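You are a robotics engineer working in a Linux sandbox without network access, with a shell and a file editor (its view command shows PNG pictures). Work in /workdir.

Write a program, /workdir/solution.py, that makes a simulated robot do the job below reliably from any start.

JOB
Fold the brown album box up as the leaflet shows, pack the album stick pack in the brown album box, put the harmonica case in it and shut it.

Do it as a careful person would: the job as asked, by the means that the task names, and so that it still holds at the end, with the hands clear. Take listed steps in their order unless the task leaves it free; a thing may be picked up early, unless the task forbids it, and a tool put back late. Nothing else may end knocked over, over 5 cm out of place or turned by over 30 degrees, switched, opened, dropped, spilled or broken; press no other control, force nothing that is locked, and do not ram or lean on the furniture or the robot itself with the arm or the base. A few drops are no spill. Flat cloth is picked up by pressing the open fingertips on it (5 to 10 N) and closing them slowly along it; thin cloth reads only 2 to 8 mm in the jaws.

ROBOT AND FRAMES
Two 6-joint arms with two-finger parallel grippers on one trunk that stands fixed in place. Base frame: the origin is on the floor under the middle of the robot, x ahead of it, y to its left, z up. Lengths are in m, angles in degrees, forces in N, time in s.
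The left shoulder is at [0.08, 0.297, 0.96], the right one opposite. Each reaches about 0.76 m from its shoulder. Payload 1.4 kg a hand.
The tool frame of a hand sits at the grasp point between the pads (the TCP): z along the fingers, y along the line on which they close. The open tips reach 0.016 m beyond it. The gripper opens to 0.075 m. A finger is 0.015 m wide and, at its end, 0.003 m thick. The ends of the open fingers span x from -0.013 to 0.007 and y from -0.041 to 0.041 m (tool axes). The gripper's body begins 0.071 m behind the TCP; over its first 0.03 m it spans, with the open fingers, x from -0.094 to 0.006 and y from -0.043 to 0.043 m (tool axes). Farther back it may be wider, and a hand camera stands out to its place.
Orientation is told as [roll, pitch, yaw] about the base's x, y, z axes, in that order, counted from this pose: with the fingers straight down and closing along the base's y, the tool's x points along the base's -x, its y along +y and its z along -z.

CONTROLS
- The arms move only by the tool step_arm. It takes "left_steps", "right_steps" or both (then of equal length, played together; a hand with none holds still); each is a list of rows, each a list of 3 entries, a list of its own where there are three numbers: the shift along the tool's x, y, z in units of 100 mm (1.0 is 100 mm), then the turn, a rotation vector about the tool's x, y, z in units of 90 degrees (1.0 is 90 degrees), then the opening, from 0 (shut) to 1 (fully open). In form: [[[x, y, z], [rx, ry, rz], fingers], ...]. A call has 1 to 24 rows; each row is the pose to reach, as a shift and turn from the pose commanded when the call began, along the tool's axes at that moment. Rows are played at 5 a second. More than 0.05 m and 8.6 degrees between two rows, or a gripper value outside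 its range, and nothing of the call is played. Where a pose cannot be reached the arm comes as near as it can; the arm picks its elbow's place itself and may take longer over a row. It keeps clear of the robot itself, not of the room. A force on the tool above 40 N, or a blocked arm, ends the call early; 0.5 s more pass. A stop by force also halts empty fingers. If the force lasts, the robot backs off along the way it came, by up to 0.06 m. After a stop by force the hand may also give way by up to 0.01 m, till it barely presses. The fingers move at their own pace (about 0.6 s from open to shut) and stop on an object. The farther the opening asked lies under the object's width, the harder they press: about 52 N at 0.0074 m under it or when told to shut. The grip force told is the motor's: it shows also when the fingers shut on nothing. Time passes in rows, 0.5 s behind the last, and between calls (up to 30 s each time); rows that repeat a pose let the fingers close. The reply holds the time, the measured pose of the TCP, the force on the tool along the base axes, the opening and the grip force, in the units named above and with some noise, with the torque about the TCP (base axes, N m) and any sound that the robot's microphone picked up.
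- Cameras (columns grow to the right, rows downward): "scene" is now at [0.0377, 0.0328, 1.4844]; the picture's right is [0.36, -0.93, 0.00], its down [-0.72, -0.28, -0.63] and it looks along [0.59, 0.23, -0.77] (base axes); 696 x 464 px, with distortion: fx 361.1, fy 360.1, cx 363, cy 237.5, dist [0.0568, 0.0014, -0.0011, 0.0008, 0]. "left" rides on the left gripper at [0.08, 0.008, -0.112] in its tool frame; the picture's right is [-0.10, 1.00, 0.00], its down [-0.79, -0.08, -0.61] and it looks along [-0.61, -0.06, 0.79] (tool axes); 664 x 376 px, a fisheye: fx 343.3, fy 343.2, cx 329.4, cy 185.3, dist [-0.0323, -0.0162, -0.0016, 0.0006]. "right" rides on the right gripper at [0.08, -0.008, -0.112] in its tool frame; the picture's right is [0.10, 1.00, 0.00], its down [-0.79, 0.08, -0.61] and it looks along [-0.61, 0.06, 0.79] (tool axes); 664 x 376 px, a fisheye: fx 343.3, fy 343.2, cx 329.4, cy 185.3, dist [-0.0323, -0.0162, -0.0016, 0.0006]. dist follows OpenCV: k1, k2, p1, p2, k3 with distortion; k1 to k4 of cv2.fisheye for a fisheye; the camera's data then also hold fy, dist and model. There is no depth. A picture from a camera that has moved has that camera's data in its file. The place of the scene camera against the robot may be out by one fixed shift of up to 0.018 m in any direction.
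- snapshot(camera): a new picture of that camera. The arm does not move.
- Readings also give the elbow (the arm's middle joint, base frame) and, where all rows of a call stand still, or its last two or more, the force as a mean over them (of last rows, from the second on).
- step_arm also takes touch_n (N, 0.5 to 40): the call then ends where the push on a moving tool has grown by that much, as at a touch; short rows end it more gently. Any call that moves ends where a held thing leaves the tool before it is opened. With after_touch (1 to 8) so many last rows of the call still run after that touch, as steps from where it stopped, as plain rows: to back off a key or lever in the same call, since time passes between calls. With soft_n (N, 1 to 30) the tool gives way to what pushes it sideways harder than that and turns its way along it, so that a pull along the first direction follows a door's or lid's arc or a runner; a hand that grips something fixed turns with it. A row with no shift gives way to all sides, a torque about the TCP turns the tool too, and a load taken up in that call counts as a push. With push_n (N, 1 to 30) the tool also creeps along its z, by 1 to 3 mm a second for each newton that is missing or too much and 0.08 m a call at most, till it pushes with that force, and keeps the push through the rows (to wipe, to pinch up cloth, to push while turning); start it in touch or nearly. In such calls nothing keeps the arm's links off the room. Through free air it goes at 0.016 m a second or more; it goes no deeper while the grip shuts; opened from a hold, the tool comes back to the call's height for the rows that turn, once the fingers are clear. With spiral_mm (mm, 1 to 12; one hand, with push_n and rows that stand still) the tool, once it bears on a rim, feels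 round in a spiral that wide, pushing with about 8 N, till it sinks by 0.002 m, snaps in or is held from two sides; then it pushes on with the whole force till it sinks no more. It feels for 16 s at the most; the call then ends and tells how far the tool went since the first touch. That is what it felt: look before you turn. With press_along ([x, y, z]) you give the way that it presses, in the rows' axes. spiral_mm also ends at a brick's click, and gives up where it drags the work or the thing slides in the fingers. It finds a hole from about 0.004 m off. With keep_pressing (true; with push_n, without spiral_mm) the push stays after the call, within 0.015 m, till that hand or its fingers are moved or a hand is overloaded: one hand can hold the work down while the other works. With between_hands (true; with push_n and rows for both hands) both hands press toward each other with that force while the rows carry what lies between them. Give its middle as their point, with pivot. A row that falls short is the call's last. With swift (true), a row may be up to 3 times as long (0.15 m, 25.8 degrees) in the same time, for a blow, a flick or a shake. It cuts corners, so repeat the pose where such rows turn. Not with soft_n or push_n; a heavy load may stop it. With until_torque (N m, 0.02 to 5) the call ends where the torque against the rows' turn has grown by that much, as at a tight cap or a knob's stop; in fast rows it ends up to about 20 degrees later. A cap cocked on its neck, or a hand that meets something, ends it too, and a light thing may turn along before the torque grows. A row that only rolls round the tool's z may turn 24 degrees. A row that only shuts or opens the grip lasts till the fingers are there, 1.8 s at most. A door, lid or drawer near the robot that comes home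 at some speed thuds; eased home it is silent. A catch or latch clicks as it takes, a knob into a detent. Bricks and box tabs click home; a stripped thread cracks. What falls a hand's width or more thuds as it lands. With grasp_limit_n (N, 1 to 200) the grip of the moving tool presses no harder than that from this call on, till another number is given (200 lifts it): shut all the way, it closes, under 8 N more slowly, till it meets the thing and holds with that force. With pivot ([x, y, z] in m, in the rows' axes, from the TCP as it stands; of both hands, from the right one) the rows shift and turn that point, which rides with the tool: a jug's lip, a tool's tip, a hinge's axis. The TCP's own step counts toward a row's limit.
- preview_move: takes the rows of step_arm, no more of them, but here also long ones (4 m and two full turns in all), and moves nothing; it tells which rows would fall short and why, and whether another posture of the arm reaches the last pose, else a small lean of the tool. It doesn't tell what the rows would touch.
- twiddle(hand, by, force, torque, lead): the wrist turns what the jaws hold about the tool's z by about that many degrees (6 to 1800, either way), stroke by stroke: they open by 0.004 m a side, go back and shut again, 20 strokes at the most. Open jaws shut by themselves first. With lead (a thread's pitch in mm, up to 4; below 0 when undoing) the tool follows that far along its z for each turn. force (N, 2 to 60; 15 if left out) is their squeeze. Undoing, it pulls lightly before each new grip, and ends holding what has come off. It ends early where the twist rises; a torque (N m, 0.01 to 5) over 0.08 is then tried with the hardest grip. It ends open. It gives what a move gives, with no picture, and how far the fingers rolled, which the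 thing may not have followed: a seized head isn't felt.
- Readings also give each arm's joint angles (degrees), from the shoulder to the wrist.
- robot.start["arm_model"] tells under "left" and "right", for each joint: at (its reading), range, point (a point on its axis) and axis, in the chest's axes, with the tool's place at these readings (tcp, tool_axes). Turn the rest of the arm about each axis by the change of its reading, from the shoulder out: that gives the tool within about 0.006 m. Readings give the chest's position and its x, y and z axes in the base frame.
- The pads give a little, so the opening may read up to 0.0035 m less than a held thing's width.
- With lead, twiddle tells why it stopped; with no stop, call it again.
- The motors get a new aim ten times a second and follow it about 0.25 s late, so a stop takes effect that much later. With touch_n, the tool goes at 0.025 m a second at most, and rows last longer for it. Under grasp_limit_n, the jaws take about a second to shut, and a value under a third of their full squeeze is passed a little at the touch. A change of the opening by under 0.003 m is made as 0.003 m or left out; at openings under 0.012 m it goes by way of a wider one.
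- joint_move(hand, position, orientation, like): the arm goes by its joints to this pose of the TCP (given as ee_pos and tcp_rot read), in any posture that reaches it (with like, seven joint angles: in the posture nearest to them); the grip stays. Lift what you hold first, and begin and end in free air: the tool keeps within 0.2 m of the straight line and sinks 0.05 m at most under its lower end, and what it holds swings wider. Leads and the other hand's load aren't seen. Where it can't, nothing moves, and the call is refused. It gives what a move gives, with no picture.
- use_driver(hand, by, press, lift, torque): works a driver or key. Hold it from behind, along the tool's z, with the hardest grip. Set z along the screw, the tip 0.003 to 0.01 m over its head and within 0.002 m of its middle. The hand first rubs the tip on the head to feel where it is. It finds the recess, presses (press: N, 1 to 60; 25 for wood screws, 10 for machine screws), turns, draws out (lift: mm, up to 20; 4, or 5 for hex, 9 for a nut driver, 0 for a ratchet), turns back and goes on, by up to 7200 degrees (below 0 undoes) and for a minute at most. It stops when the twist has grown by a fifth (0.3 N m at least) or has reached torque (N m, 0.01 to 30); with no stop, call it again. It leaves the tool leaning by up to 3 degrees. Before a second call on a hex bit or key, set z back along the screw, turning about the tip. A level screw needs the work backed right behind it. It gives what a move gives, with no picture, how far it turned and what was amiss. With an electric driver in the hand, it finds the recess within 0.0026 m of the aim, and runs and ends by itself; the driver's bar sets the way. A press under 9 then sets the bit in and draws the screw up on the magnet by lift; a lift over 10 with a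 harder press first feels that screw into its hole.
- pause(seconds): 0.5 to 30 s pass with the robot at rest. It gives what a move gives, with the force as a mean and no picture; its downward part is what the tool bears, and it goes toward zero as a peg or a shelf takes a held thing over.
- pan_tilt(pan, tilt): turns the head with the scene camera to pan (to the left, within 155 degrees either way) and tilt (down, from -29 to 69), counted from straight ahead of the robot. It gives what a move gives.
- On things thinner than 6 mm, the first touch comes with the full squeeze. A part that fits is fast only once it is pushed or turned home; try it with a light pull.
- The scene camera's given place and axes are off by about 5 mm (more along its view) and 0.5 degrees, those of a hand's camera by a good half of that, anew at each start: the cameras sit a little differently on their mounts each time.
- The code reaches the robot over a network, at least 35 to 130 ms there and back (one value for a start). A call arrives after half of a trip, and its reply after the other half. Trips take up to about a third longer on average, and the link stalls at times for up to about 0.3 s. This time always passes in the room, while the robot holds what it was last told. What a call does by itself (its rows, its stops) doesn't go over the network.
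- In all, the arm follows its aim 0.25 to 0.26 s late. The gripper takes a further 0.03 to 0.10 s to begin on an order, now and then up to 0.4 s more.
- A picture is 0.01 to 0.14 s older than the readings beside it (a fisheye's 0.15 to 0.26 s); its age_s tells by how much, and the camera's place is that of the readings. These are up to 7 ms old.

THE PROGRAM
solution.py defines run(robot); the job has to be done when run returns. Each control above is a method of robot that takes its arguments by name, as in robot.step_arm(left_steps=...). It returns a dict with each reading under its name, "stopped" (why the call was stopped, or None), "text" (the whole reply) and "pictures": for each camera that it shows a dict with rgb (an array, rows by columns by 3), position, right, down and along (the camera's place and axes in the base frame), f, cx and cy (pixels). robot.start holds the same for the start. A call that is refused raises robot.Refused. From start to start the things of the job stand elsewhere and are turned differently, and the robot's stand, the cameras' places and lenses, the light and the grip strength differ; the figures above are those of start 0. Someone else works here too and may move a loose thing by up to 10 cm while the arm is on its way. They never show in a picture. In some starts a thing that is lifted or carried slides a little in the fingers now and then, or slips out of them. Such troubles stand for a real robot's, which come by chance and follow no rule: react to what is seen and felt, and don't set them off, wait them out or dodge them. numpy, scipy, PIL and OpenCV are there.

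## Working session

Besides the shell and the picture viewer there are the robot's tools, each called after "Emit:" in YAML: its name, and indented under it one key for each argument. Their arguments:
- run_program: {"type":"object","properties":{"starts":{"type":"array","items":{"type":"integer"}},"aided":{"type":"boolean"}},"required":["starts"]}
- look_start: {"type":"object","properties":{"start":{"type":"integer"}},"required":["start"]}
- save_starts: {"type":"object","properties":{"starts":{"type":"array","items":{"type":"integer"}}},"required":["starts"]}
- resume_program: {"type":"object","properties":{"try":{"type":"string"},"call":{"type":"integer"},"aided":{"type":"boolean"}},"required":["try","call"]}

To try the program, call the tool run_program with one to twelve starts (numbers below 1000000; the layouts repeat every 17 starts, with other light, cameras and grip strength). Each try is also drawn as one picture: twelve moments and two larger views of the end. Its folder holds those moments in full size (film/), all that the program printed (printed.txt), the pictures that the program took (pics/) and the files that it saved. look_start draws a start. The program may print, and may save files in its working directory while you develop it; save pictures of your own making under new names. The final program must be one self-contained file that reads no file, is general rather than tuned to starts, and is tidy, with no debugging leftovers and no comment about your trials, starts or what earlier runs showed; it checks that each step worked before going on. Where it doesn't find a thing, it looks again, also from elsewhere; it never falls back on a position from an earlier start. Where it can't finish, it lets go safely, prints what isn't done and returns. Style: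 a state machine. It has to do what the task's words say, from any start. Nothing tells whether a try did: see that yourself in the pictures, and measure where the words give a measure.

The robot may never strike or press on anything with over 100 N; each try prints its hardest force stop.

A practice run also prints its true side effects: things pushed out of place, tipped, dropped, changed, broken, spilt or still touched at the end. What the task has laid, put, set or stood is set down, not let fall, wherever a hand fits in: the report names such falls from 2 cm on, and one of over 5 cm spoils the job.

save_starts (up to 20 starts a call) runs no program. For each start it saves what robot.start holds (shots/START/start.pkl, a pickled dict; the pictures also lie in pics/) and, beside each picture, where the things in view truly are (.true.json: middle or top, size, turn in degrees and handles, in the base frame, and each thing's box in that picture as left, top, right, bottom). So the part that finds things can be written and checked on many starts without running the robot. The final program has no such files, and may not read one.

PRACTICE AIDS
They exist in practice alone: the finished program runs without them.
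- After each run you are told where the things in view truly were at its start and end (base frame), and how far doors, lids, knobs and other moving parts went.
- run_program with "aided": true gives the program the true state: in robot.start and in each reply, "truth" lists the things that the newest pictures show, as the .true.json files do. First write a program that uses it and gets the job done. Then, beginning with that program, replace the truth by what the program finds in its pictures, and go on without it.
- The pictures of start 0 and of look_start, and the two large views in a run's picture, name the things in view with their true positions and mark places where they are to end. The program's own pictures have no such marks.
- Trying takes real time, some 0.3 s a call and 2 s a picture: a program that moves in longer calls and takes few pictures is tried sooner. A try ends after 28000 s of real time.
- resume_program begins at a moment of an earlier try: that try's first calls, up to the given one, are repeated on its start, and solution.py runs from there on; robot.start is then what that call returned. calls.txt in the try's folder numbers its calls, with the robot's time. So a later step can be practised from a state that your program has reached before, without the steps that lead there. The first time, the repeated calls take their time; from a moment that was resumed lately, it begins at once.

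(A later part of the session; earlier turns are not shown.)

View /workdir/start0/pics/000_scene.png

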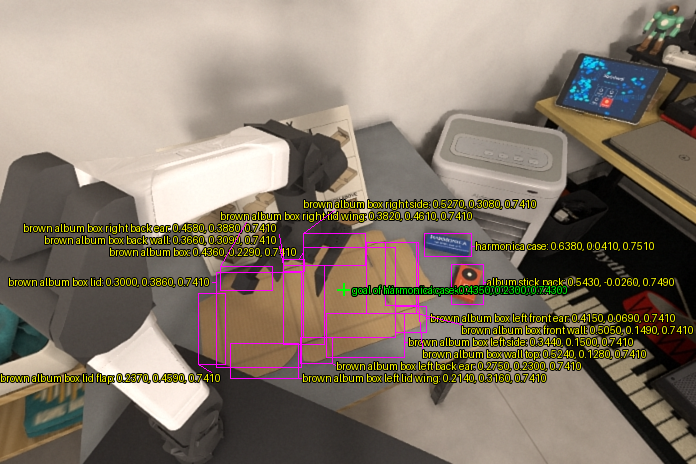

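```bash
cd /workdir; python3 -c "
import json
t=json.load(open('shots/0/pics/000_scene.true.json'))
t=t['things'] if isinstance(t,dict) else t
for x in t: print(json.dumps(x))
"; ls pics runs/011_start14 runs/011_start14/film
```

```text
{"name": "brown album box", "centre": [0.436, 0.229, 0.741], "size": [0.193, 0.163, 0.003], "yaw": 41.0, "tilt": 0, "foot_top_z": [0.74, 0.743], "box": [303, 247, 395, 337]}
{"name": "album stick pack", "centre": [0.543, -0.026, 0.749], "size": [0.085, 0.05, 0.018], "yaw": 178.0, "tilt": 0, "foot_top_z": [0.74, 0.758], "box": [451, 264, 483, 304]}
{"name": "brown album box inside", "top": [0.435, 0.23, 0.743], "size": [0.166, 0.126], "yaw": 41.0}
{"name": "harmonica case", "centre": [0.638, 0.041, 0.751], "size": [0.108, 0.036, 0.023], "yaw": -84.0, "tilt": 0, "foot_top_z": [0.74, 0.763], "box": [424, 233, 471, 256]}
{"name": "brown album box left back ear", "centre": [0.275, 0.23, 0.741], "handles": [[0.269, 0.252, 0.741]], "moves": "turns", "axis": [0.76, 0.65, 0.0], "pivot": [0.293, 0.208, 0.741], "now": 0.0, "shut_open": [90.0, 0.0], "box": [300, 337, 332, 363]}
{"name": "brown album box back wall", "centre": [0.366, 0.309, 0.741], "moves": "turns", "axis": [0.76, 0.65, 0.0], "pivot": [0.382, 0.291, 0.741], "now": -0.0, "shut_open": [90.0, 0.0], "box": [283, 265, 324, 344]}
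{"name": "brown album box left lid wing", "centre": [0.214, 0.316, 0.741], "handles": [[0.196, 0.315, 0.741]], "moves": "turns", "axis": [-0.65, 0.76, 0.0], "pivot": [0.231, 0.326, 0.741], "now": 0.0, "shut_open": [90.0, 0.0], "box": [230, 343, 298, 378]}
{"name": "brown album box left side", "centre": [0.344, 0.15, 0.741], "moves": "turns", "axis": [-0.65, 0.76, 0.0], "pivot": [0.363, 0.166, 0.741], "now": 0.0, "shut_open": [90.0, 0.0], "box": [326, 313, 404, 357]}
{"name": "brown album box lid", "centre": [0.3, 0.386, 0.741], "moves": "turns", "axis": [0.76, 0.65, 0.0], "pivot": [0.35, 0.328, 0.741], "now": 0.0, "shut_open": [90.0, 0.0], "box": [216, 272, 301, 367]}
{"name": "brown album box right back ear", "centre": [0.458, 0.388, 0.741], "handles": [[0.441, 0.401, 0.741]], "moves": "turns", "axis": [0.76, 0.65, 0.0], "pivot": [0.477, 0.368, 0.741], "now": 0.0, "shut_open": [90.0, 0.0], "box": [283, 259, 304, 271]}
{"name": "brown album box lid flap", "centre": [0.237, 0.459, 0.741], "handles": [[0.229, 0.468, 0.741]], "moves": "turns", "axis": [0.76, 0.65, 0.0], "pivot": [0.25, 0.443, 0.741], "now": 0.0, "shut_open": [90.0, 0.0], "box": [198, 293, 225, 364]}
{"name": "brown album box left front ear", "centre": [0.415, 0.069, 0.741], "handles": [[0.437, 0.058, 0.741]], "moves": "turns", "axis": [-0.76, -0.65, 0.0], "pivot": [0.395, 0.09, 0.741], "now": -0.0, "shut_open": [90.0, 0.0], "box": [395, 306, 426, 332]}
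{"name": "brown album box right lid wing", "centre": [0.382, 0.461, 0.741], "handles": [[0.385, 0.479, 0.741]], "moves": "turns", "axis": [0.65, -0.76, 0.0], "pivot": [0.37, 0.446, 0.741], "now": 0.0, "shut_open": [90.0, 0.0], "box": [220, 266, 272, 290]}
{"name": "brown album box front wall", "centre": [0.505, 0.149, 0.741], "moves": "turns", "axis": [-0.76, -0.65, 0.0], "pivot": [0.489, 0.167, 0.741], "now": -0.0, "shut_open": [90.0, 0.0], "box": [366, 242, 416, 313]}
{"name": "brown album box right side", "centre": [0.527, 0.308, 0.741], "moves": "turns", "axis": [0.65, -0.76, 0.0], "pivot": [0.509, 0.292, 0.741], "now": 0.0, "shut_open": [90.0, 0.0], "box": [303, 233, 365, 265]}
{"name": "brown album box wall top", "centre": [0.524, 0.128, 0.741], "moves": "turns", "axis": [-0.76, -0.65, 0.0], "pivot": [0.521, 0.13, 0.741], "now": -0.0, "shut_open": [90.0, 0.0], "box": [385, 242, 418, 305]}
pics:

runs/011_start14:
calls.txt
film
film.png
log.txt
pics
printed.txt
rec.jsonl
solution.py

runs/011_start14/film:
00_0s.png
01_6s.png
02_9s.png
03_14s.png
04_20s.png
05_22s.png
06_27s.png
07_31s.png
08_37s.png
09_43s.png
10_48s.png
11_48s.png
```

```bash
cd /workdir; ls runs/00[2-6]*/pics | grep -v json | tr '\n' ' '; cd dev; python3 - <<'E'
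import cv2,numpy as np
ims=[]
for s in (0,3,6,9):
    for c in ('left',):
        ims.append(cv2.rotate(cv2.imread(f'/workdir/shots/{s}/pics/000_{c}.png'),cv2.ROTATE_180))
cv2.imwrite('/tmp/m.png',np.vstack([np.hstack(ims[:2]),np.hstack(ims[2:])]))
E
```

```text
runs/002_start6/pics: 000_left.png 000_right.png 000_scene.png  runs/003_start6/pics: 000_left.png 000_right.png 000_scene.png  runs/004_start4/pics: 000_left.png 000_right.png 000_scene.png 003_left.png 005_left.png 007_left.png 009_left.png 012_left.png  runs/005_start4/pics: 000_left.png 000_right.png 000_scene.png 003_left.png 006_left.png 010_left.png 014_left.png 018_left.png 025_scene.png  runs/006_start15/pics: 000_left.png 000_right.png 000_scene.png 003_scene.png 004_left.png 006_left.png 025_left.png 032_left.png 033_scene.png 048_left.png 050_scene.png 
```

View /tmp/m.png

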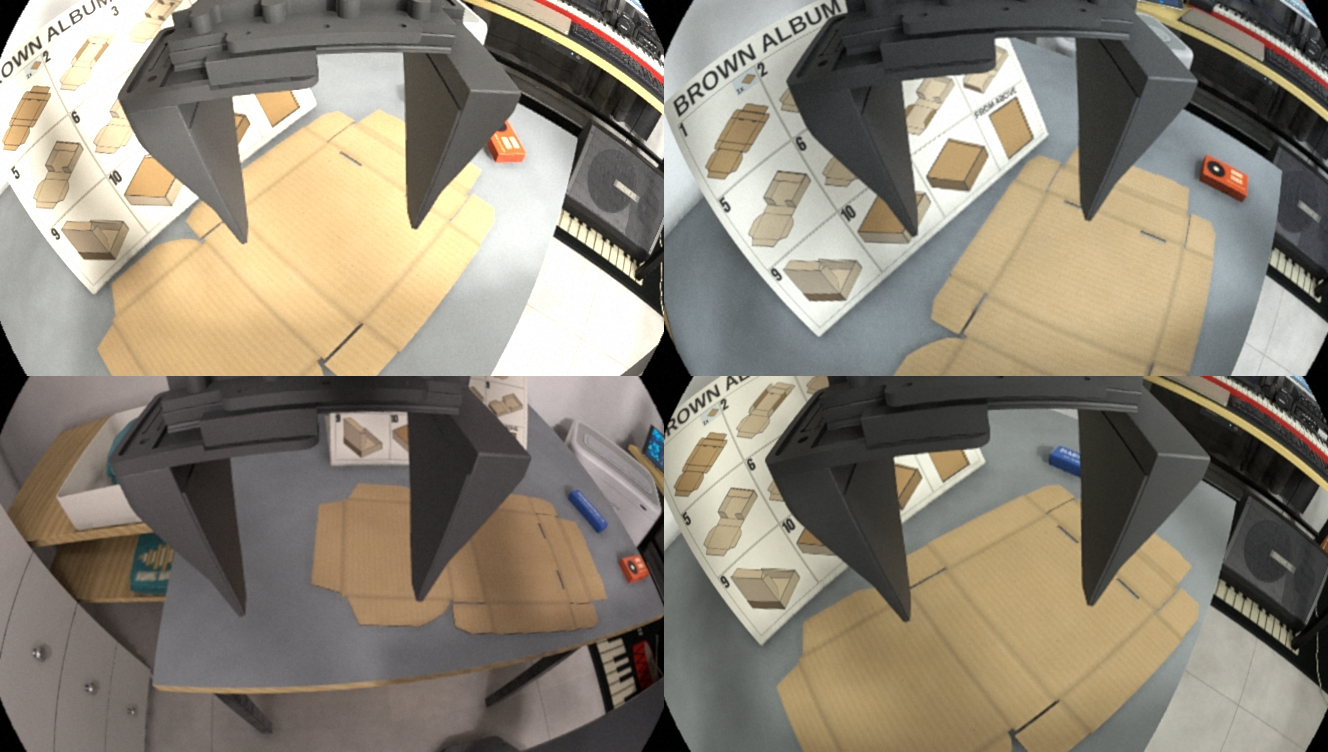

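```bash
cd /workdir/dev; cat > lay.py <<'E'
import json,glob,pickle,numpy as np
def truth(s):
    T={}
    for f in glob.glob(f'/workdir/shots/{s}/pics/*.true.json'):
        t=json.load(open(f)); t=t['things'] if isinstance(t,dict) else t
        for x in t: T[x['name'].replace('brown album box','').strip() or 'box']=x
    return T
if __name__=='__main__':
  for s in range(17):
    T=truth(s); b=T['box']; c=np.array(b['centre'][:2]); a=np.radians(b['yaw']); R=np.array([[np.cos(a),-np.sin(a)],[np.sin(a),np.cos(a)]])
    o='%2d box %s %3.0f |'%(s,c,b['yaw'])
    for k in ('album stick pack','harmonica case'):
        if k in T:
            p=np.array(T[k]['centre'][:2]); v=p-[0.06,-0.3]
            o+=' %s yaw %4.0f box(%4.0f,%4.0f) dR %.3f dL %.3f az %3.0f|'%(p,T[k]['yaw'],*(R.T@(p-c)*1000),np.linalg.norm(v),np.linalg.norm(p-[0.06,0.3]),np.degrees(np.arctan2(v[1],v[0])))
    print(o,[k for k in T if k not in('album stick pack','harmonica case','box','inside') and 'now' not in T[k]])
E
python3 lay.py
```

```text
 0 box [0.436 0.229]  41 | [ 0.543 -0.026] yaw  178 box( -87,-263) dR 0.555 dL 0.583 az  30| [0.638 0.041] yaw  -84 box(  29,-274) dR 0.671 dL 0.633 az  31| []
 1 box [0.481 0.075]  52 | [ 0.709 -0.166] yaw  -33 box( -50,-328) dR 0.663 dL 0.799 az  12| [ 0.709 -0.038] yaw   41 box(  51,-249) dR 0.700 dL 0.732 az  22| []
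 2 box [0.349 0.063]  42 | [ 0.506 -0.15 ] yaw  166 box( -26,-263) dR 0.471 dL 0.634 az  19| [ 0.6   -0.013] yaw  167 box( 136,-224) dR 0.612 dL 0.624 az  28| []
 3 box [0.417 0.083]  57 | [ 0.533 -0.17 ] yaw -127 box(-149,-235) dR 0.491 dL 0.667 az  15| [ 0.644 -0.05 ] yaw  -38 box(  12,-263) dR 0.635 dL 0.681 az  23| ['album box leaflet']
 4 box [0.345 0.139]  53 | [ 0.515 -0.06 ] yaw   87 box( -57,-256) dR 0.514 dL 0.580 az  28| [ 0.607 -0.002] yaw  -37 box(  45,-294) dR 0.623 dL 0.625 az  29| ['album box leaflet']
 5 box [0.358 0.062]  52 | [ 0.585 -0.154] yaw   17 box( -30,-312) dR 0.545 dL 0.694 az  16| [ 0.633 -0.07 ] yaw  -50 box(  65,-298) dR 0.617 dL 0.682 az  22| []
 6 box [0.461 0.149]  -7 | [ 0.399 -0.164] yaw  -86 box( -23,-318) dR 0.365 dL 0.575 az  22| [ 0.554 -0.102] yaw -162 box( 123,-238) dR 0.532 dL 0.637 az  22| []
 7 box [0.431 0.163]  17 | [ 0.396 -0.156] yaw  145 box(-127,-295) dR 0.366 dL 0.566 az  23| [ 0.489 -0.124] yaw   87 box( -28,-291) dR 0.464 dL 0.603 az  22| []
 8 box [0.33  0.163]  22 | [ 0.495 -0.068] yaw  -80 box(  66,-276) dR 0.493 dL 0.570 az  28| [0.593 0.068] yaw  -25 box( 208,-187) dR 0.648 dL 0.581 az  35| ['album box leaflet']
 9 box [0.468 0.118]  30 | [ 0.681 -0.094] yaw   44 box(  78,-290) dR 0.654 dL 0.735 az  18| [0.688 0.019] yaw -131 box( 141,-196) dR 0.704 dL 0.688 az  27| []
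10 box [0.396 0.147]   2 | [ 0.41  -0.117] yaw  -62 box(   5,-264) dR 0.395 dL 0.544 az  28| [ 0.539 -0.065] yaw   98 box( 136,-217) dR 0.534 dL 0.602 az  26| []
11 box [0.4   0.169]  61 | [ 0.555 -0.097] yaw -173 box(-158,-265) dR 0.535 dL 0.635 az  22| [0.646 0.053] yaw -166 box(  18,-271) dR 0.684 dL 0.636 az  31| []
12 box [0.347 0.128]  41 | [ 0.537 -0.05 ] yaw   77 box(  27,-259) dR 0.539 dL 0.592 az  28| [0.631 0.054] yaw  -36 box( 166,-242) dR 0.672 dL 0.622 az  32| []
13 box [0.414 0.234]  37 | [0.547 0.004] yaw   61 box( -32,-264) dR 0.574 dL 0.570 az  32| [0.652 0.072] yaw  -22 box(  93,-273) dR 0.699 dL 0.634 az  32| []
14 box [0.432 0.086]  43 | [ 0.564 -0.139] yaw -105 box( -57,-255) dR 0.529 dL 0.668 az  18| [ 0.692 -0.058] yaw  138 box(  92,-283) dR 0.677 dL 0.726 az  21| []
15 box [0.42  0.071]  44 | [ 0.562 -0.223] yaw   72 box(-102,-310) dR 0.508 dL 0.725 az   9| [ 0.596 -0.094] yaw  129 box(  12,-241) dR 0.574 dL 0.665 az  21| []
16 box [0.441 0.158]  19 | [ 0.451 -0.157] yaw  108 box( -93,-301) dR 0.416 dL 0.601 az  20| [ 0.55  -0.161] yaw  -55 box(  -1,-337) dR 0.509 dL 0.673 az  16| []
```

```bash
cd /workdir/dev; python3 - <<'E'
from tools import *
ims=[]
for s in range(17):
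    c=loadpic(f'/workdir/shots/{s}/pics/000_scene.png')
    im=ortho(c,(0,0),0,(0.0,0.95),(-0.75,0.45),0.004,0.74).copy()
    cv2.putText(im,str(s),(3,18),0,0.6,(0,255,255),2)
    for y in (0.3,-0.3):
        u=int((-y+0.75)/0.004); v=int((0.95-0.06)/0.004); cv2.circle(im,(u,v),4,(0,0,255),-1); cv2.circle(im,(u,v),int(0.5/0.004),(0,0,255),1)
    ims.append(im)
ims+= [0*ims[0]]*3
cv2.imwrite('/tmp/m.png',np.vstack([np.hstack(ims[i:i+5]) for i in range(0,20,5)]))
E
```

```text
(no output)
```

View /tmp/m.png

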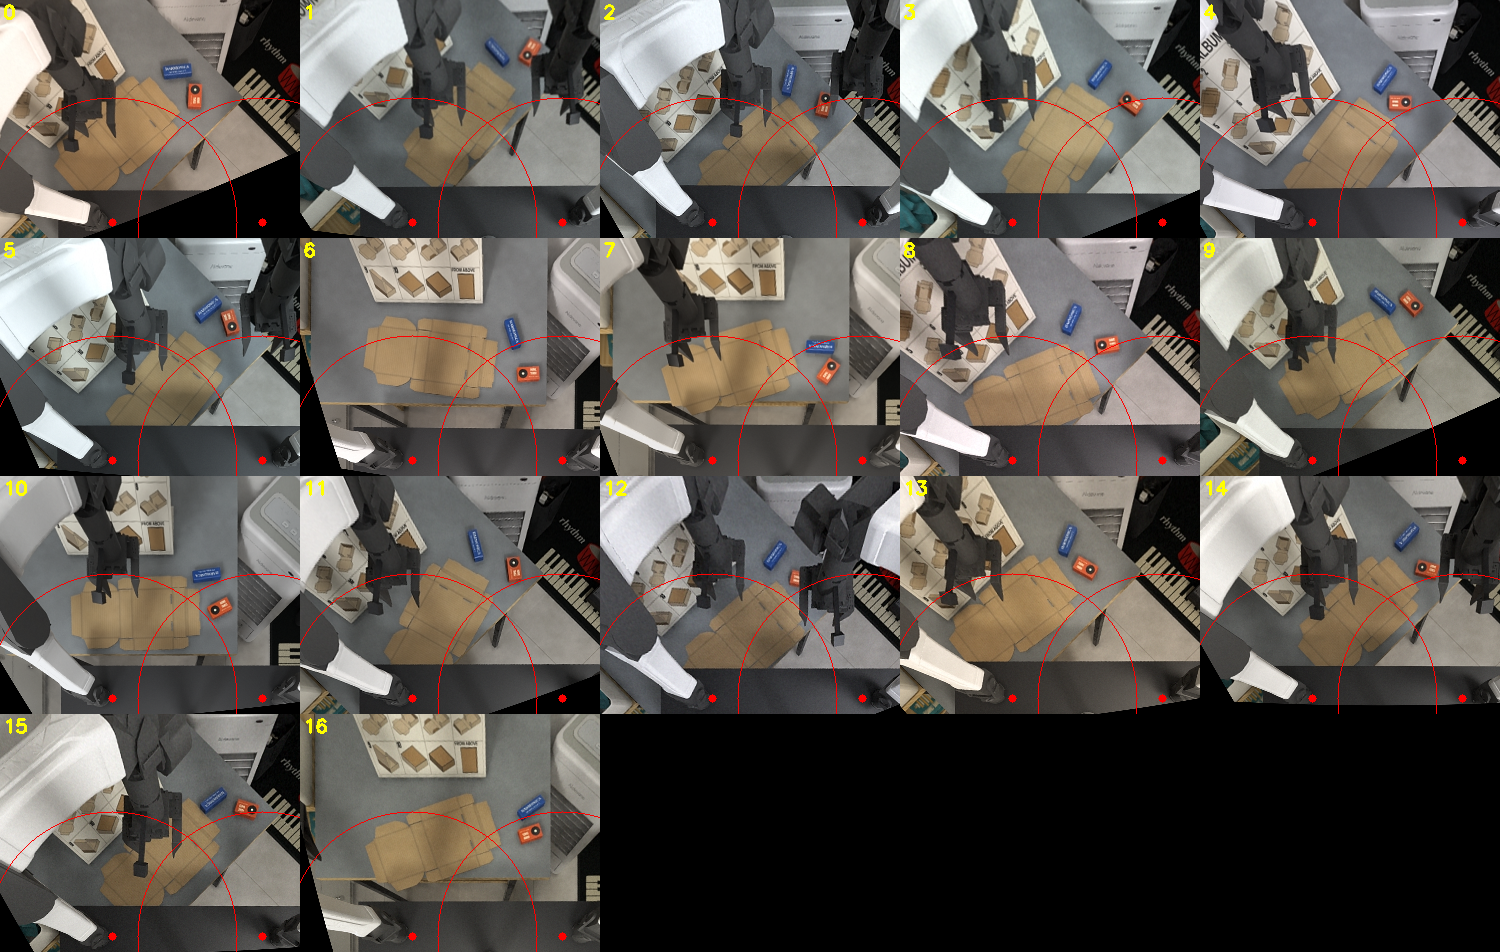

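```bash
cd /workdir/dev; python3 mont.py 005 2 1 003_left 006_left 010_left 018_left
```

```text
(no output)
```

View /tmp/m.png

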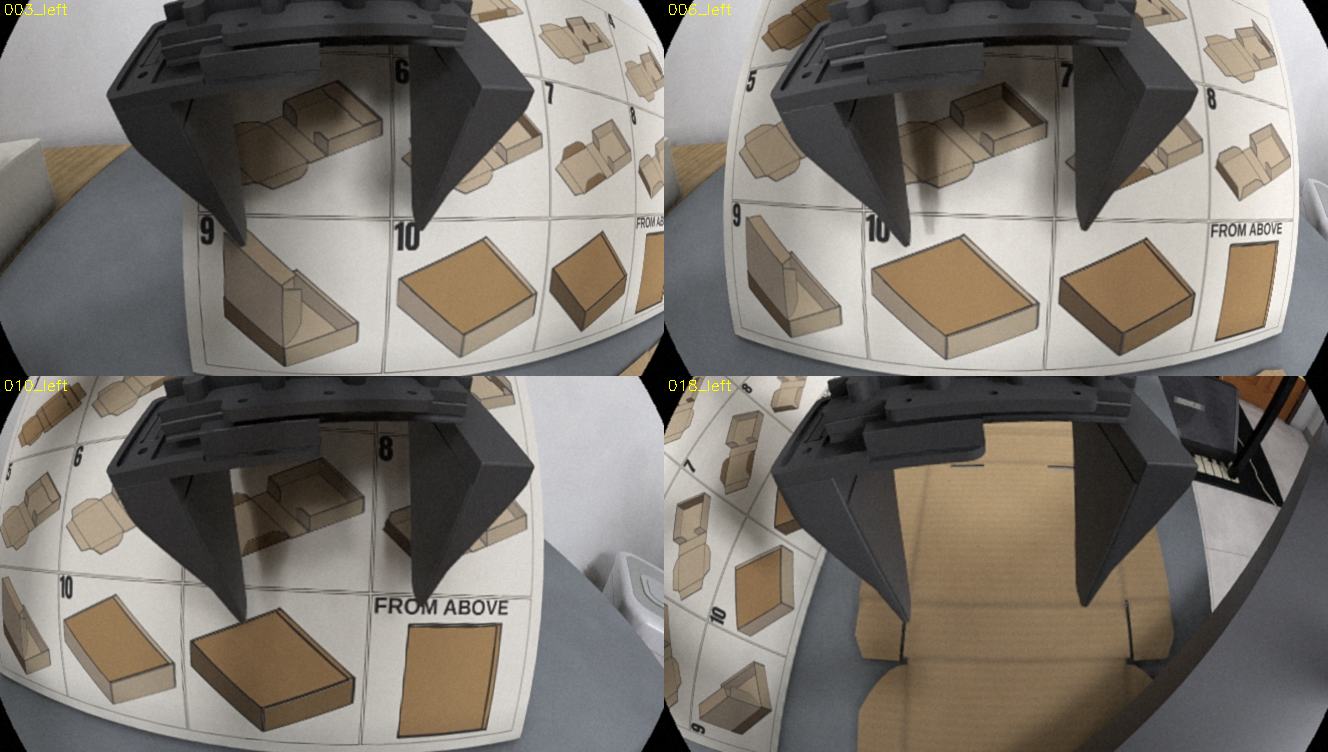

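```bash
cd /workdir/dev; cat > vis.py <<'E'
from base0 import *
from scipy import ndimage as ndi
ZT=0.74; TH=3.0
def rotv(v): return Rot.from_rotvec(v).as_matrix()
def Rz(a): return rotv([0,0,np.radians(a)])
def rect(x,y0,y1): return [(-x,y0),(x,y0),(x,y1),(-x,y1)]
def make_panels():
    P={'base':(None,None,None,rect(96.5,-81.5,81.5))}
    P['front']=('base',(0,-81.5),(0,-1),rect(98,-130.7,-81.5))
    P['top']=('front',(0,-130.7),(0,-1),rect(95,-137,-130.7))
    P['inner']=('top',(0,-137),(0,-1),rect(93,-187,-137))
    P['back']=('base',(0,81.5),(0,1),rect(96.5,81.5,131))
    P['lid']=('back',(0,131),(0,1),rect(92,131,283.5))
    P['flap']=('lid',(0,283.5),(0,1),[(-87,283.5),(87,283.5),(87,300),(76,327),(-76,327),(-87,300)])
    for s,k in ((-1,'L'),(1,'R')):
        m=lambda pts:[(s*x,y) for x,y in pts]
        P['side'+k]=('base',(s*96.5,0),(s,0),m([(96.5,-78.5),(146,-78.5),(146,78.5),(96.5,78.5)]))
        P['fear'+k]=('side'+k,(0,-78.5),(0,-1),m([(99,-78.5),(144.5,-78.5),(144.5,-116),(134.5,-136),(99,-136)]))
        P['bear'+k]=('side'+k,(0,78.5),(0,1),m([(99,78.5),(144.5,78.5),(144.5,114),(134.5,134),(99,134)]))
        P['wing'+k]=('lid',(s*92,0),(s,0),m([(92,137),(108,141),(122,151),(131,166),(134.5,183),(134.5,262),(92,276)]))
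    return P
class Card:
    def __init__(s,panels,step=5.0):
        s.P=panels; s.names=list(panels); s.planes=[]; S=[]
        for i,k in enumerate(s.names):
            poly=np.array(panels[k][3],float); c=poly.mean(0); pl=[(0,0,1,TH),(0,0,-1,0)]
            for a,b in zip(poly,np.roll(poly,-1,0)):
                L=np.linalg.norm(b-a); t=(b-a)/L; m=np.array([t[1],-t[0]]); m=m*np.sign(m@(a-c)); pl.append((m[0],m[1],0,m@a))
                n=max(1,int(L/step))
                for j in range(n):
                    p=a+(b-a)*(j+.5)/n
                    for z,nz in ((0,-1),(TH,1)): S.append((i,p[0],p[1],z,t[0],t[1],0,m[0],m[1],0,0,0,nz))
            s.planes.append(np.array(pl,float))
        S=np.array(S); s.idx=S[:,0].astype(int); s.pt,s.t,s.m,s.n=S[:,1:4],S[:,4:7],S[:,7:10],S[:,10:13]
    def frames(s,pose,ang):
        """per panel: rotation and offset from flat mm to base-frame metres"""
        F={}
        for k,(par,h,u,_) in s.P.items():
            if par is None: F[k]=(Rz(pose[2]),np.array([pose[0],pose[1],ZT])); continue
            R,o=F[par]; A=rotv(np.radians(ang.get(k,0))*np.array([u[1],-u[0],0])); h=np.array([h[0],h[1],TH/2])/1000
            F[k]=(R@A,o+R@(h-A@h))
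        return np.array([F[k][0] for k in s.names]),np.array([F[k][1] for k in s.names])
    def cast(s,F,o,d):
        """nearest panel and distance along unit rays"""
        best=np.full(len(d),9.); who=np.full(len(d),-1)
        for i,pl in enumerate(s.planes):
            ol=(o-F[1][i])@F[0][i]; dl=d@F[0][i]; den=dl@pl[:,:3].T; num=pl[:,3]/1000-pl[:,:3]@ol
            t=num/np.where(abs(den)<1e-9,1e-9,den); t0=np.where(den<0,t,-9).max(1); t1=np.where(den>=0,t,9).min(1)
            hit=(t0<t1)&(t0>0)&(t0<best); best[hit]=t0[hit]; who[hit]=i
        return who,best
    def world(s,F,sel):
        i=s.idx[sel]; return np.einsum('nij,nj->ni',F[0][i],s.pt[sel]/1000)+F[1][i]
    def edges(s,F,cam):
        """visible silhouette samples: index, pixel, outward image normal, whether the background lies beyond"""
        o=np.array(cam['position']); R=F[0][s.idx]; W=s.world(F,slice(None)); rot=lambda v:np.einsum('nij,nj->ni',R,v)
        v=W-o; m,n,t=rot(s.m),rot(s.n),rot(s.t)
        sel=np.flatnonzero((((v*m).sum(1)<0)!=((v*n).sum(1)<0))&(v@np.array(cam['along'])>0.03))
        uv=project(cam,W[sel]); H,Wd=cam['rgb'].shape[:2]
        ok=(uv[:,0]>4)&(uv[:,0]<Wd-5)&(uv[:,1]>4)&(uv[:,1]<H-5); sel,uv=sel[ok],uv[ok]
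        out=np.cross(t[sel],v[sel]); out*=(np.sign((out*(m+n)[sel]).sum(1))/(np.linalg.norm(out,axis=1)+1e-12))[:,None]
        dist=np.linalg.norm(v[sel],axis=1); u=lambda a:a/np.linalg.norm(a,axis=1)[:,None]
        wi,di=s.cast(F,o,u(v[sel]-out*0.0004)); wo,do=s.cast(F,o,u(v[sel]+out*0.0012)); wf,df=s.cast(F,o,u(v[sel]+out*dist[:,None]*0.012))
        tv=project(cam,W[sel]+t[sel]*0.001)-uv; nr=u(tv[:,::-1]*[1,-1]+1e-9); nr*=np.sign((nr*(project(cam,W[sel]+out*0.001)-uv)).sum(1))[:,None]
        ok=(wi==s.idx[sel])&(abs(di-dist)<0.012)&(do>dist+0.008)&(df>dist+0.008)
        return sel[ok],uv[ok],nr[ok],((wo<0)&(wf<0))[ok]
def brown(rgb):
    f=cv2.GaussianBlur(rgb.astype(np.float32),(0,0),0.7); return (f[...,0]-f[...,2])/(f.sum(2)+25)
def samp(im,uv): return ndi.map_coordinates(im,[uv[...,1],uv[...,0]],order=1,mode='nearest')
def moved(cam,x,about):
    R=rotv(x[3:6]); c=dict(cam); c['position']=about+R@(np.array(cam['position'])-about)+x[:3]
    for k in ('right','down','along'): c[k]=R@np.array(cam[k])
    return c
def hand_mask(cam,p,R,width):
    m=np.zeros(cam['rgb'].shape[:2],np.uint8); w=width/2
    hulls=[[(x,sg*y,z) for x,y,z in ((.008,w,.017),(-.014,w,.017),(.008,w+.004,.017),(-.014,w+.004,.017),(.008,w,-.06),(-.094,w,-.06),(.008,w+.024,-.06),(-.094,w+.01,-.06))] for sg in(-1,1)]
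    hulls.append([(x,y,z) for x in(-.094,.008) for y in(-max(.045,w+.026),max(.045,w+.026)) for z in(-.055,-.1)])
    for h in hulls:
        h=np.array(h); i,j=np.triu_indices(len(h),1); k=np.linspace(0,1,6)[:,None,None]
        uv=project(cam,(h[i]*k+h[j]*(1-k)).reshape(-1,3)@R.T+p); cv2.fillConvexPoly(m,cv2.convexHull(uv.astype(np.int32)),1)
    m|=(cam['rgb'].max(2)<12).astype(np.uint8)
    return cv2.dilate(m,np.ones((7,7),np.uint8))>0
def find_edges(B,mask,uv,nr,rng):
    k=np.arange(-rng-2,rng+2.01,0.5); G=uv[:,None]+nr[:,None]*k[None,:,None]; t=nr[:,::-1]*[1,-1]
    pr=(samp(B,G)+samp(B,G+t[:,None]*1.5)+samp(B,G-t[:,None]*1.5))/3
    g=pr[:,:-6]-pr[:,6:]; g=np.where(samp(mask.astype(np.float32),G[:,3:-3])>0,0,g); kk=k[3:-3]
    j=np.clip(np.argmax(g*(1-0.3*(kk/(rng+1))**2),1),1,len(kk)-2); r=np.arange(len(j)); a,b,c=g[r,j-1],g[r,j],g[r,j+1]
    return kk[j]+np.clip(0.25*(a-c)/np.minimum(a-2*b+c,-1e-6),-.5,.5),(b>0.06)&(a>0)&(c>0)
def fit_cam(card,cam,mask,pose,ang,about,coarse=True):
    B=brown(cam['rgb']); F=card.frames(pose,ang); x=np.zeros(6)
    if coarse:
        sel,uv,nr,bg=card.edges(F,cam); W=card.world(F,sel[bg]); nr=nr[bg]
        S=cv2.GaussianBlur(np.where(mask,0,np.clip((B-0.09)/0.05,-1,1)).astype(np.float32),(0,0),3); best=-1e9
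        ax=camR(cam)
        for c in np.radians(np.arange(-6,6.1,1.5)):
            for a in np.radians(np.arange(-7,7.1,1.)):
                for b in np.radians(np.arange(-7,7.1,1.)):
                    y=np.r_[0,0,0,ax.T@[a,b,c]]; u=project(moved(cam,y,np.array(cam['position'])),W[::3]); sc=(samp(S,u-nr[::3]*6)-samp(S,u+nr[::3]*6)).sum()
                    if sc>best: best,yb=sc,y
        R=rotv(yb[3:]); x=np.r_[(np.eye(3)-R)@(np.array(cam['position'])-about),yb[3:]]
    for rng in (14,10,6,4,3,3):
        c=moved(cam,x,about); sel,uv,nr,bg=card.edges(F,c); sel,uv,nr=sel[bg],uv[bg],nr[bg]
        d,ok=find_edges(B,mask,uv,nr,rng); W=card.world(F,sel[ok]); tgt=uv[ok]+nr[ok]*d[ok,None]; n=nr[ok]
        f=lambda x:((project(moved(cam,x,about),W)-tgt)*n).sum(1)
        for it in range(3):
            r=f(x); J=np.stack([(f(x+e*1e-5)-r)/1e-5 for e in np.eye(6)],1); w=1/(1+(r/(0.2*rng))**2)
            Pr=np.diag([1/0.01**2]*3+[1/0.1**2]*3); H=J.T@(J*w[:,None]); x=x-np.linalg.solve(H+Pr,J.T@(w*r)+Pr@x)
    return x,H,dict(n=ok.sum(),N=len(ok),med=np.median(abs(r)),sel=sel[ok],r=r,tgt=tgt,nr=n)
def draw(card,cam,pose,ang,mask=None,sc=1):
    im=cv2.resize(cam['rgb'][:,:,::-1],None,fx=sc,fy=sc,interpolation=cv2.INTER_CUBIC); sel,uv,nr,bg=card.edges(card.frames(pose,ang),cam)
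    if mask is not None:
        m=cv2.resize(mask.astype(np.uint8),None,fx=sc,fy=sc); cv2.drawContours(im,cv2.findContours(m,cv2.RETR_LIST,cv2.CHAIN_APPROX_NONE)[0],-1,(255,0,0),1)
    for p,b in zip(uv,bg): cv2.circle(im,tuple(np.round(((p+.5)*sc-.5)*16).astype(int)),14,(0,0,255) if b else (0,255,0),-1,cv2.LINE_AA,4)
    return im
E
cat > t.py <<'E'
from vis import *
from tools import loadpic
from lay import truth
import pickle
np.set_printoptions(precision=2,suppress=True,linewidth=200)
def truepose(T):
    b=T['box']; ax=np.array(T['lid flap']['pivot'][:2])-np.array(T['wall top']['pivot'][:2]) if 'lid flap' in T else None
    yaw=np.degrees(np.arctan2(ax[1],ax[0]))-90 if ax is not None else b['yaw']
    return np.array([b['centre'][0],b['centre'][1],yaw])
if __name__=='__main__':
  card=Card(make_panels()); ims=[]; res=[]
  for s in range(17):
    st=pickle.load(open(f'/workdir/shots/{s}/start.pkl','rb')); cam=st['pictures']['left']; p=np.array(st['left_ee_pos']); R=rpy2R(st['left_tcp_rot'])
    pose=truepose(truth(s)); mask=hand_mask(cam,p,R,0.075)
    x,H,inf=fit_cam(card,cam,mask,pose,{},p)
    print(s,pose.round(3),x[:3]*1000,np.degrees(x[3:]),inf['n'],inf['N'],round(inf['med'],2),'sd',np.sqrt(np.diag(np.linalg.inv(H)))*[1e3,1e3,1e3,57,57,57])
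    ims.append(cv2.rotate(draw(card,moved(cam,x,p),pose,{},mask),cv2.ROTATE_180)); res.append((s,moved(cam,x,p),pose))
  pickle.dump(res,open('/tmp/res.pkl','wb'))
  cv2.imwrite('/tmp/m.png',np.vstack([np.hstack([ims[0],ims[3]]),np.hstack([ims[6],ims[9]])]))
E
time python3 t.py
```

```text
0 [ 0.44  0.23 40.89] [ 2.73  1.25 11.25] [ 0.41  1.15 -0.3 ] 124 239 0.17 sd [2.03 2.68 2.77 0.62 0.51 0.12]
1 [ 0.48  0.07 51.97] [ 0.34 -2.83 -1.37] [-1.04 -2.28  0.24] 149 245 0.18 sd [1.02 1.72 1.17 0.33 0.25 0.09]
2 [ 0.35  0.06 42.  ] [ 1.12  3.35 -2.7 ] [ 1.28 -1.31 -0.18] 152 185 0.42 sd [1.28 3.29 0.88 0.57 0.31 0.26]Traceback (most recent call last):
  File "/workdir/dev/t.py", line 14, in <module>
    pose=truepose(truth(s)); mask=hand_mask(cam,p,R,0.075)
  File "/workdir/dev/t.py", line 7, in truepose
    b=T['box']; ax=np.array(T['lid flap']['pivot'][:2])-np.array(T['wall top']['pivot'][:2]) if 'lid flap' in T else None
                                                                 ~^^^^^^^^^^^^
KeyError: 'wall top'

real	0m1.544s
user	0m1.185s
sys	0m0.164s
```

View /tmp/m.png

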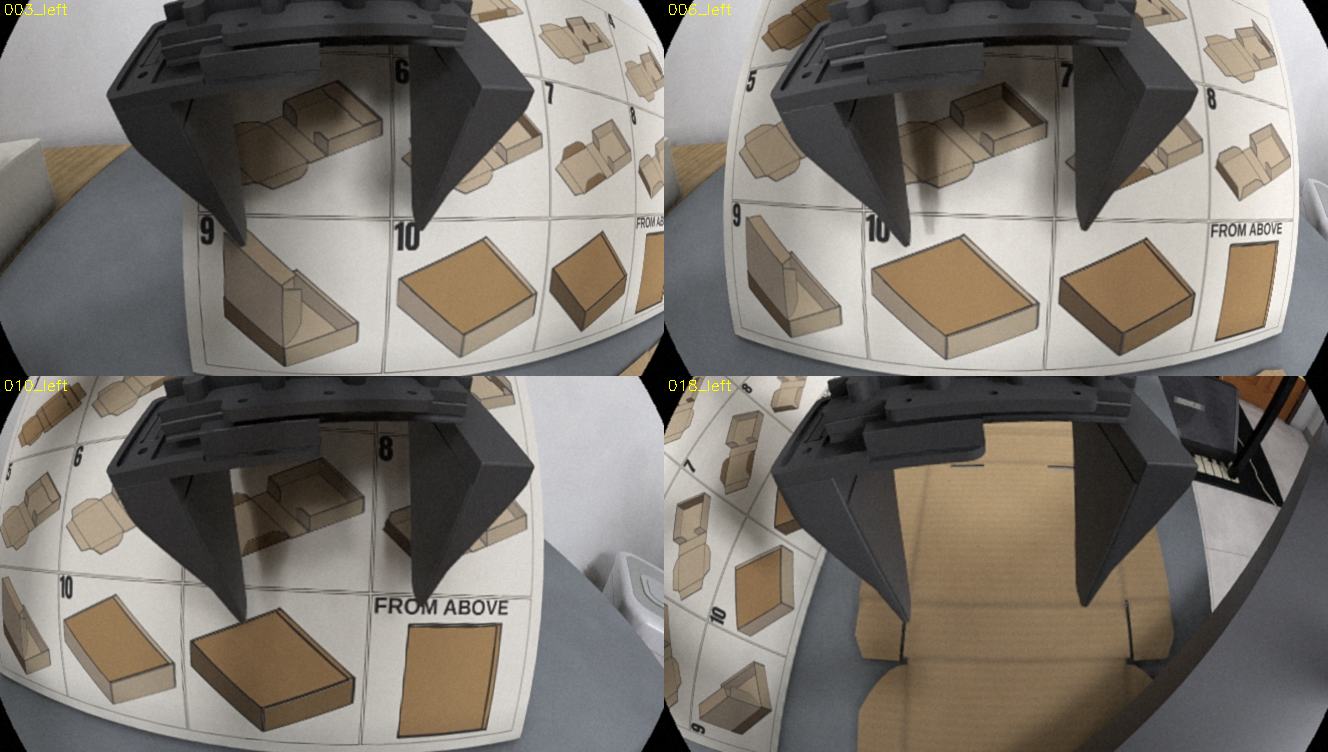

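```bash
cd /workdir/dev; rm -f /tmp/m.png; python3 - <<'E'
import re
s=open('t.py').read()
a=s.index('def truepose'); b=s.index("if __name__")
s=s[:a]+s[b:]
s=s.replace('from lay import truth','from lay import truth,truepose')
open('t.py','w').write(s)
l=open('lay.py').read()
l=l.replace("if __name__","""PIV={'lid flap':(0,283.5),'wall top':(0,-130.7),'front wall':(0,-81.5),'back wall':(0,81.5),'lid':(0,131),'left side':(-96.5,0),'right side':(96.5,0)}
def truepose(T):
    A=[(0,0)]+[v for k,v in PIV.items() if k in T and abs(T[k]['pivot'][2]-0.741)<0.002]; Bq=[T['box']['centre'][:2]]+[T[k]['pivot'][:2] for k in PIV if k in T and abs(T[k]['pivot'][2]-0.741)<0.002]
    A=np.array(A)@[1e-3,1e-3j]; Bq=np.array(Bq)@[1,1j]
    z=((Bq-Bq.mean())*np.conj(A-A.mean())).sum() if len(A)>2 else np.exp(1j*np.radians(T['box']['yaw'])); z/=abs(z); c=Bq.mean()-z*A.mean()
    return np.array([c.real,c.imag,np.degrees(np.angle(z))])
if __name__""",1)
open('lay.py','w').write(l)
E
time python3 t.py
```

```text
0 [ 0.44  0.23 40.88] [ 2.47  1.21 11.27] [ 0.4   1.16 -0.3 ] 124 239 0.17 sd [2.03 2.69 2.77 0.62 0.51 0.12]
1 [ 0.48  0.07 51.97] [ 0.54 -3.17 -1.36] [-1.05 -2.27  0.24] 149 245 0.18 sd [1.02 1.72 1.17 0.33 0.25 0.09]
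2 [ 0.35  0.06 42.1 ] [ 1.22  3.17 -2.71] [ 1.28 -1.31 -0.08] 152 185 0.43 sd [1.28 3.29 0.89 0.57 0.31 0.26]
3 [ 0.42  0.08 57.52] [-1.03  0.57  1.55] [ 0.49 -1.43  1.42] 159 193 0.16 sd [1.29 1.64 0.84 0.31 0.25 0.1 ]
4 [ 0.34  0.14 52.7 ] [-1.04  3.28 -2.66] [-2.75 -4.07  5.24] 132 147 0.4 sd [2.05 3.83 2.31 0.67 0.4  0.24]
5 [ 0.36  0.06 51.57] [-1.   -7.93 -1.97] [-0.03 -3.28 -0.6 ] 157 187 0.26 sd [1.04 1.78 0.59 0.32 0.24 0.13]
6 [ 0.46  0.15 -6.89] [-1.66 -9.36  3.56] [-0.87  1.11  1.18] 220 301 0.29 sd [0.97 0.95 1.3  0.13 0.18 0.1 ]
7 [ 0.43  0.16 16.86] [1.6  0.43 3.61] [0.09 1.44 3.8 ] 178 252 0.19 sd [0.78 1.04 0.49 0.14 0.17 0.1 ]
8 [ 0.33  0.16 21.65] [-1.77  4.86  1.24] [0.06 1.51 1.7 ] 175 196 0.31 sd [1.99 2.31 0.83 0.33 0.35 0.15]
9 [ 0.47  0.12 30.44] [ 4.52  1.05 -2.9 ] [-0.38  1.2  -1.18] 163 247 0.16 sd [0.86 0.96 0.58 0.15 0.2  0.09]
10 [0.4  0.15 1.69] [-0.52  2.96  4.99] [1.33 1.02 1.04] 167 220 0.24 sd [1.04 1.75 0.42 0.23 0.21 0.12]
11 [ 0.4   0.17 60.48] [1.99 2.9  6.43] [ 1.93  2.97 -0.32] 159 203 0.23 sd [1.04 1.48 0.52 0.28 0.22 0.09]
12 [ 0.35  0.13 41.2 ] [ 1.37 12.13 -5.22] [-3.66 -1.11 -2.4 ] 146 169 0.33 sd [1.17 3.44 1.9  0.66 0.31 0.24]
13 [ 0.41  0.23 37.32] [ 2.27 -2.27 -5.76] [ 1.26  3.76 -1.41] 151 221 0.18 sd [0.92 1.42 0.58 0.22 0.23 0.13]
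14 [ 0.43  0.09 43.29] [-5.41 -1.86  0.33] [-0.63 -1.42  1.86] 180 225 0.28 sd [1.15 1.59 0.83 0.23 0.24 0.13]
15 [ 0.42  0.07 44.4 ] [-1.68 -4.27 -5.08] [ 0.12 -0.13 -0.47] 187 246 0.23 sd [1.04 1.15 1.15 0.2  0.23 0.09]
16 [ 0.44  0.16 18.66] [-5.62  7.59  6.88] [ 2.72 -1.73 -1.34] 203 300 0.24 sd [1.06 0.62 1.17 0.1  0.23 0.07]
real	0m5.234s
user	0m4.901s
sys	0m0.169s
```

View /tmp/m.png

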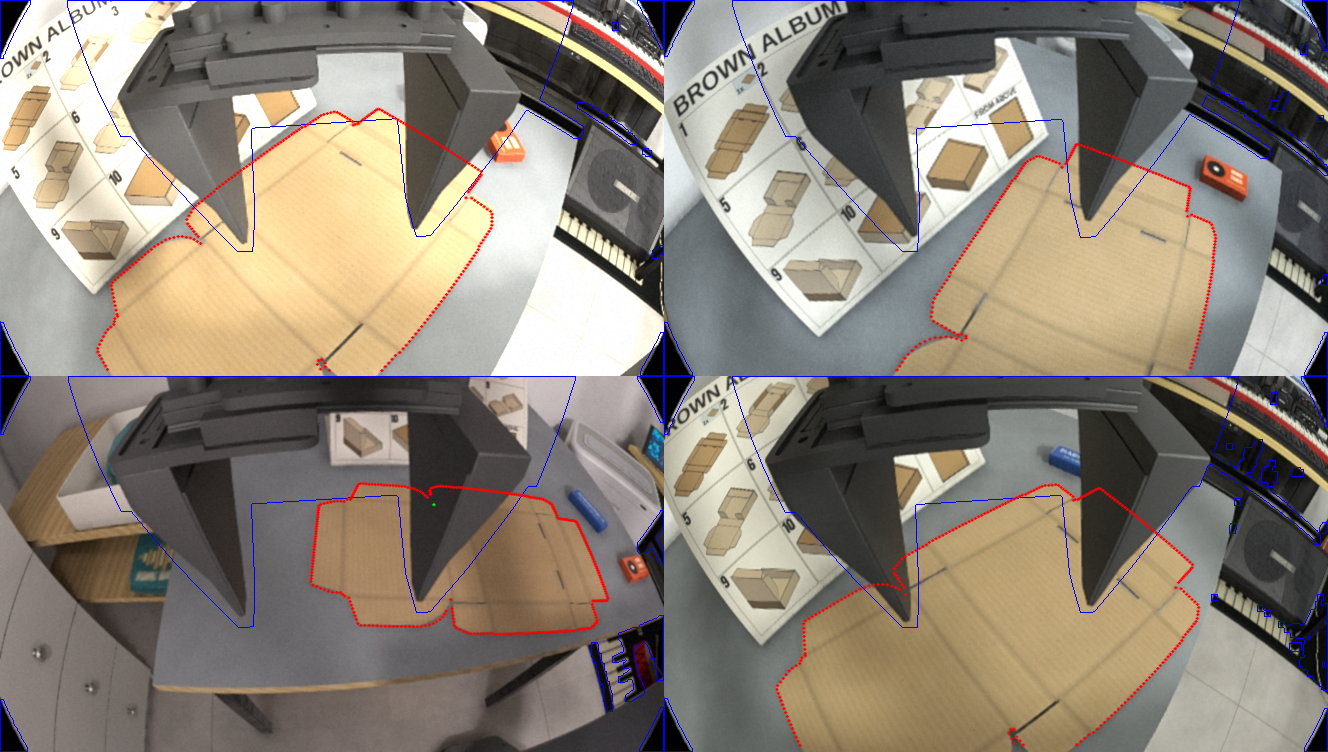

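```bash
cd /workdir/dev; python3 - <<'E'
from lay import *
for s in (3,4,8): print(truth(s)['album box leaflet'])
E
grep -i leaflet ../runs/011_start14/printed.txt | head -3; sed -i 's/for z in(-.055,-.1)/for z in(-.068,-.1)/' vis.py; python3 - <<'E'
import sys; sys.path.insert(0,'/workdir/dev')
from vis import *
from tools import ortho
import pickle
res=pickle.load(open('/tmp/res.pkl','rb')); card=Card(make_panels()); ims=[]
for s in (3,7,9):
    _,c,pose=res[s]
    im=ortho(c,pose[:2],pose[2],(-0.155,0.155),(-0.335,0.2),0.0004,0.743).copy(); ims.append(im.astype(float))
for im in ims:
    for k,v in card.P.items():
        p=np.array(v[3]); uv=np.c_[(-p[:,1]+335)/0.4,(155-p[:,0])/0.4-1]
        cv2.polylines(im,[np.round(uv*16).astype(np.int32)],True,(0,0,255),1,cv2.LINE_8,4)
cv2.imwrite('/tmp/m.png',np.vstack([ims[1][:,:],ims[0][380:]]).astype(np.uint8))
E
```

```text
{'name': 'album box leaflet', 'centre': [0.565, 0.318, 0.873], 'size': [0.42, 0.193, 0.265], 'yaw': -45.0, 'tilt': 0, 'foot_top_z': [0.74, 1.005], 'box': [283, 24, 663, 408]}
{'name': 'album box leaflet', 'centre': [0.495, 0.389, 0.873], 'size': [0.42, 0.193, 0.265], 'yaw': -45.0, 'tilt': 0, 'foot_top_z': [0.74, 1.005], 'box': [308, -32, 680, 378]}
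{'name': 'album box leaflet', 'centre': [0.53, 0.424, 0.873], 'size': [0.42, 0.193, 0.265], 'yaw': -45.0, 'tilt': 0, 'foot_top_z': [0.74, 1.005], 'box': [317, 29, 668, 394]}
```

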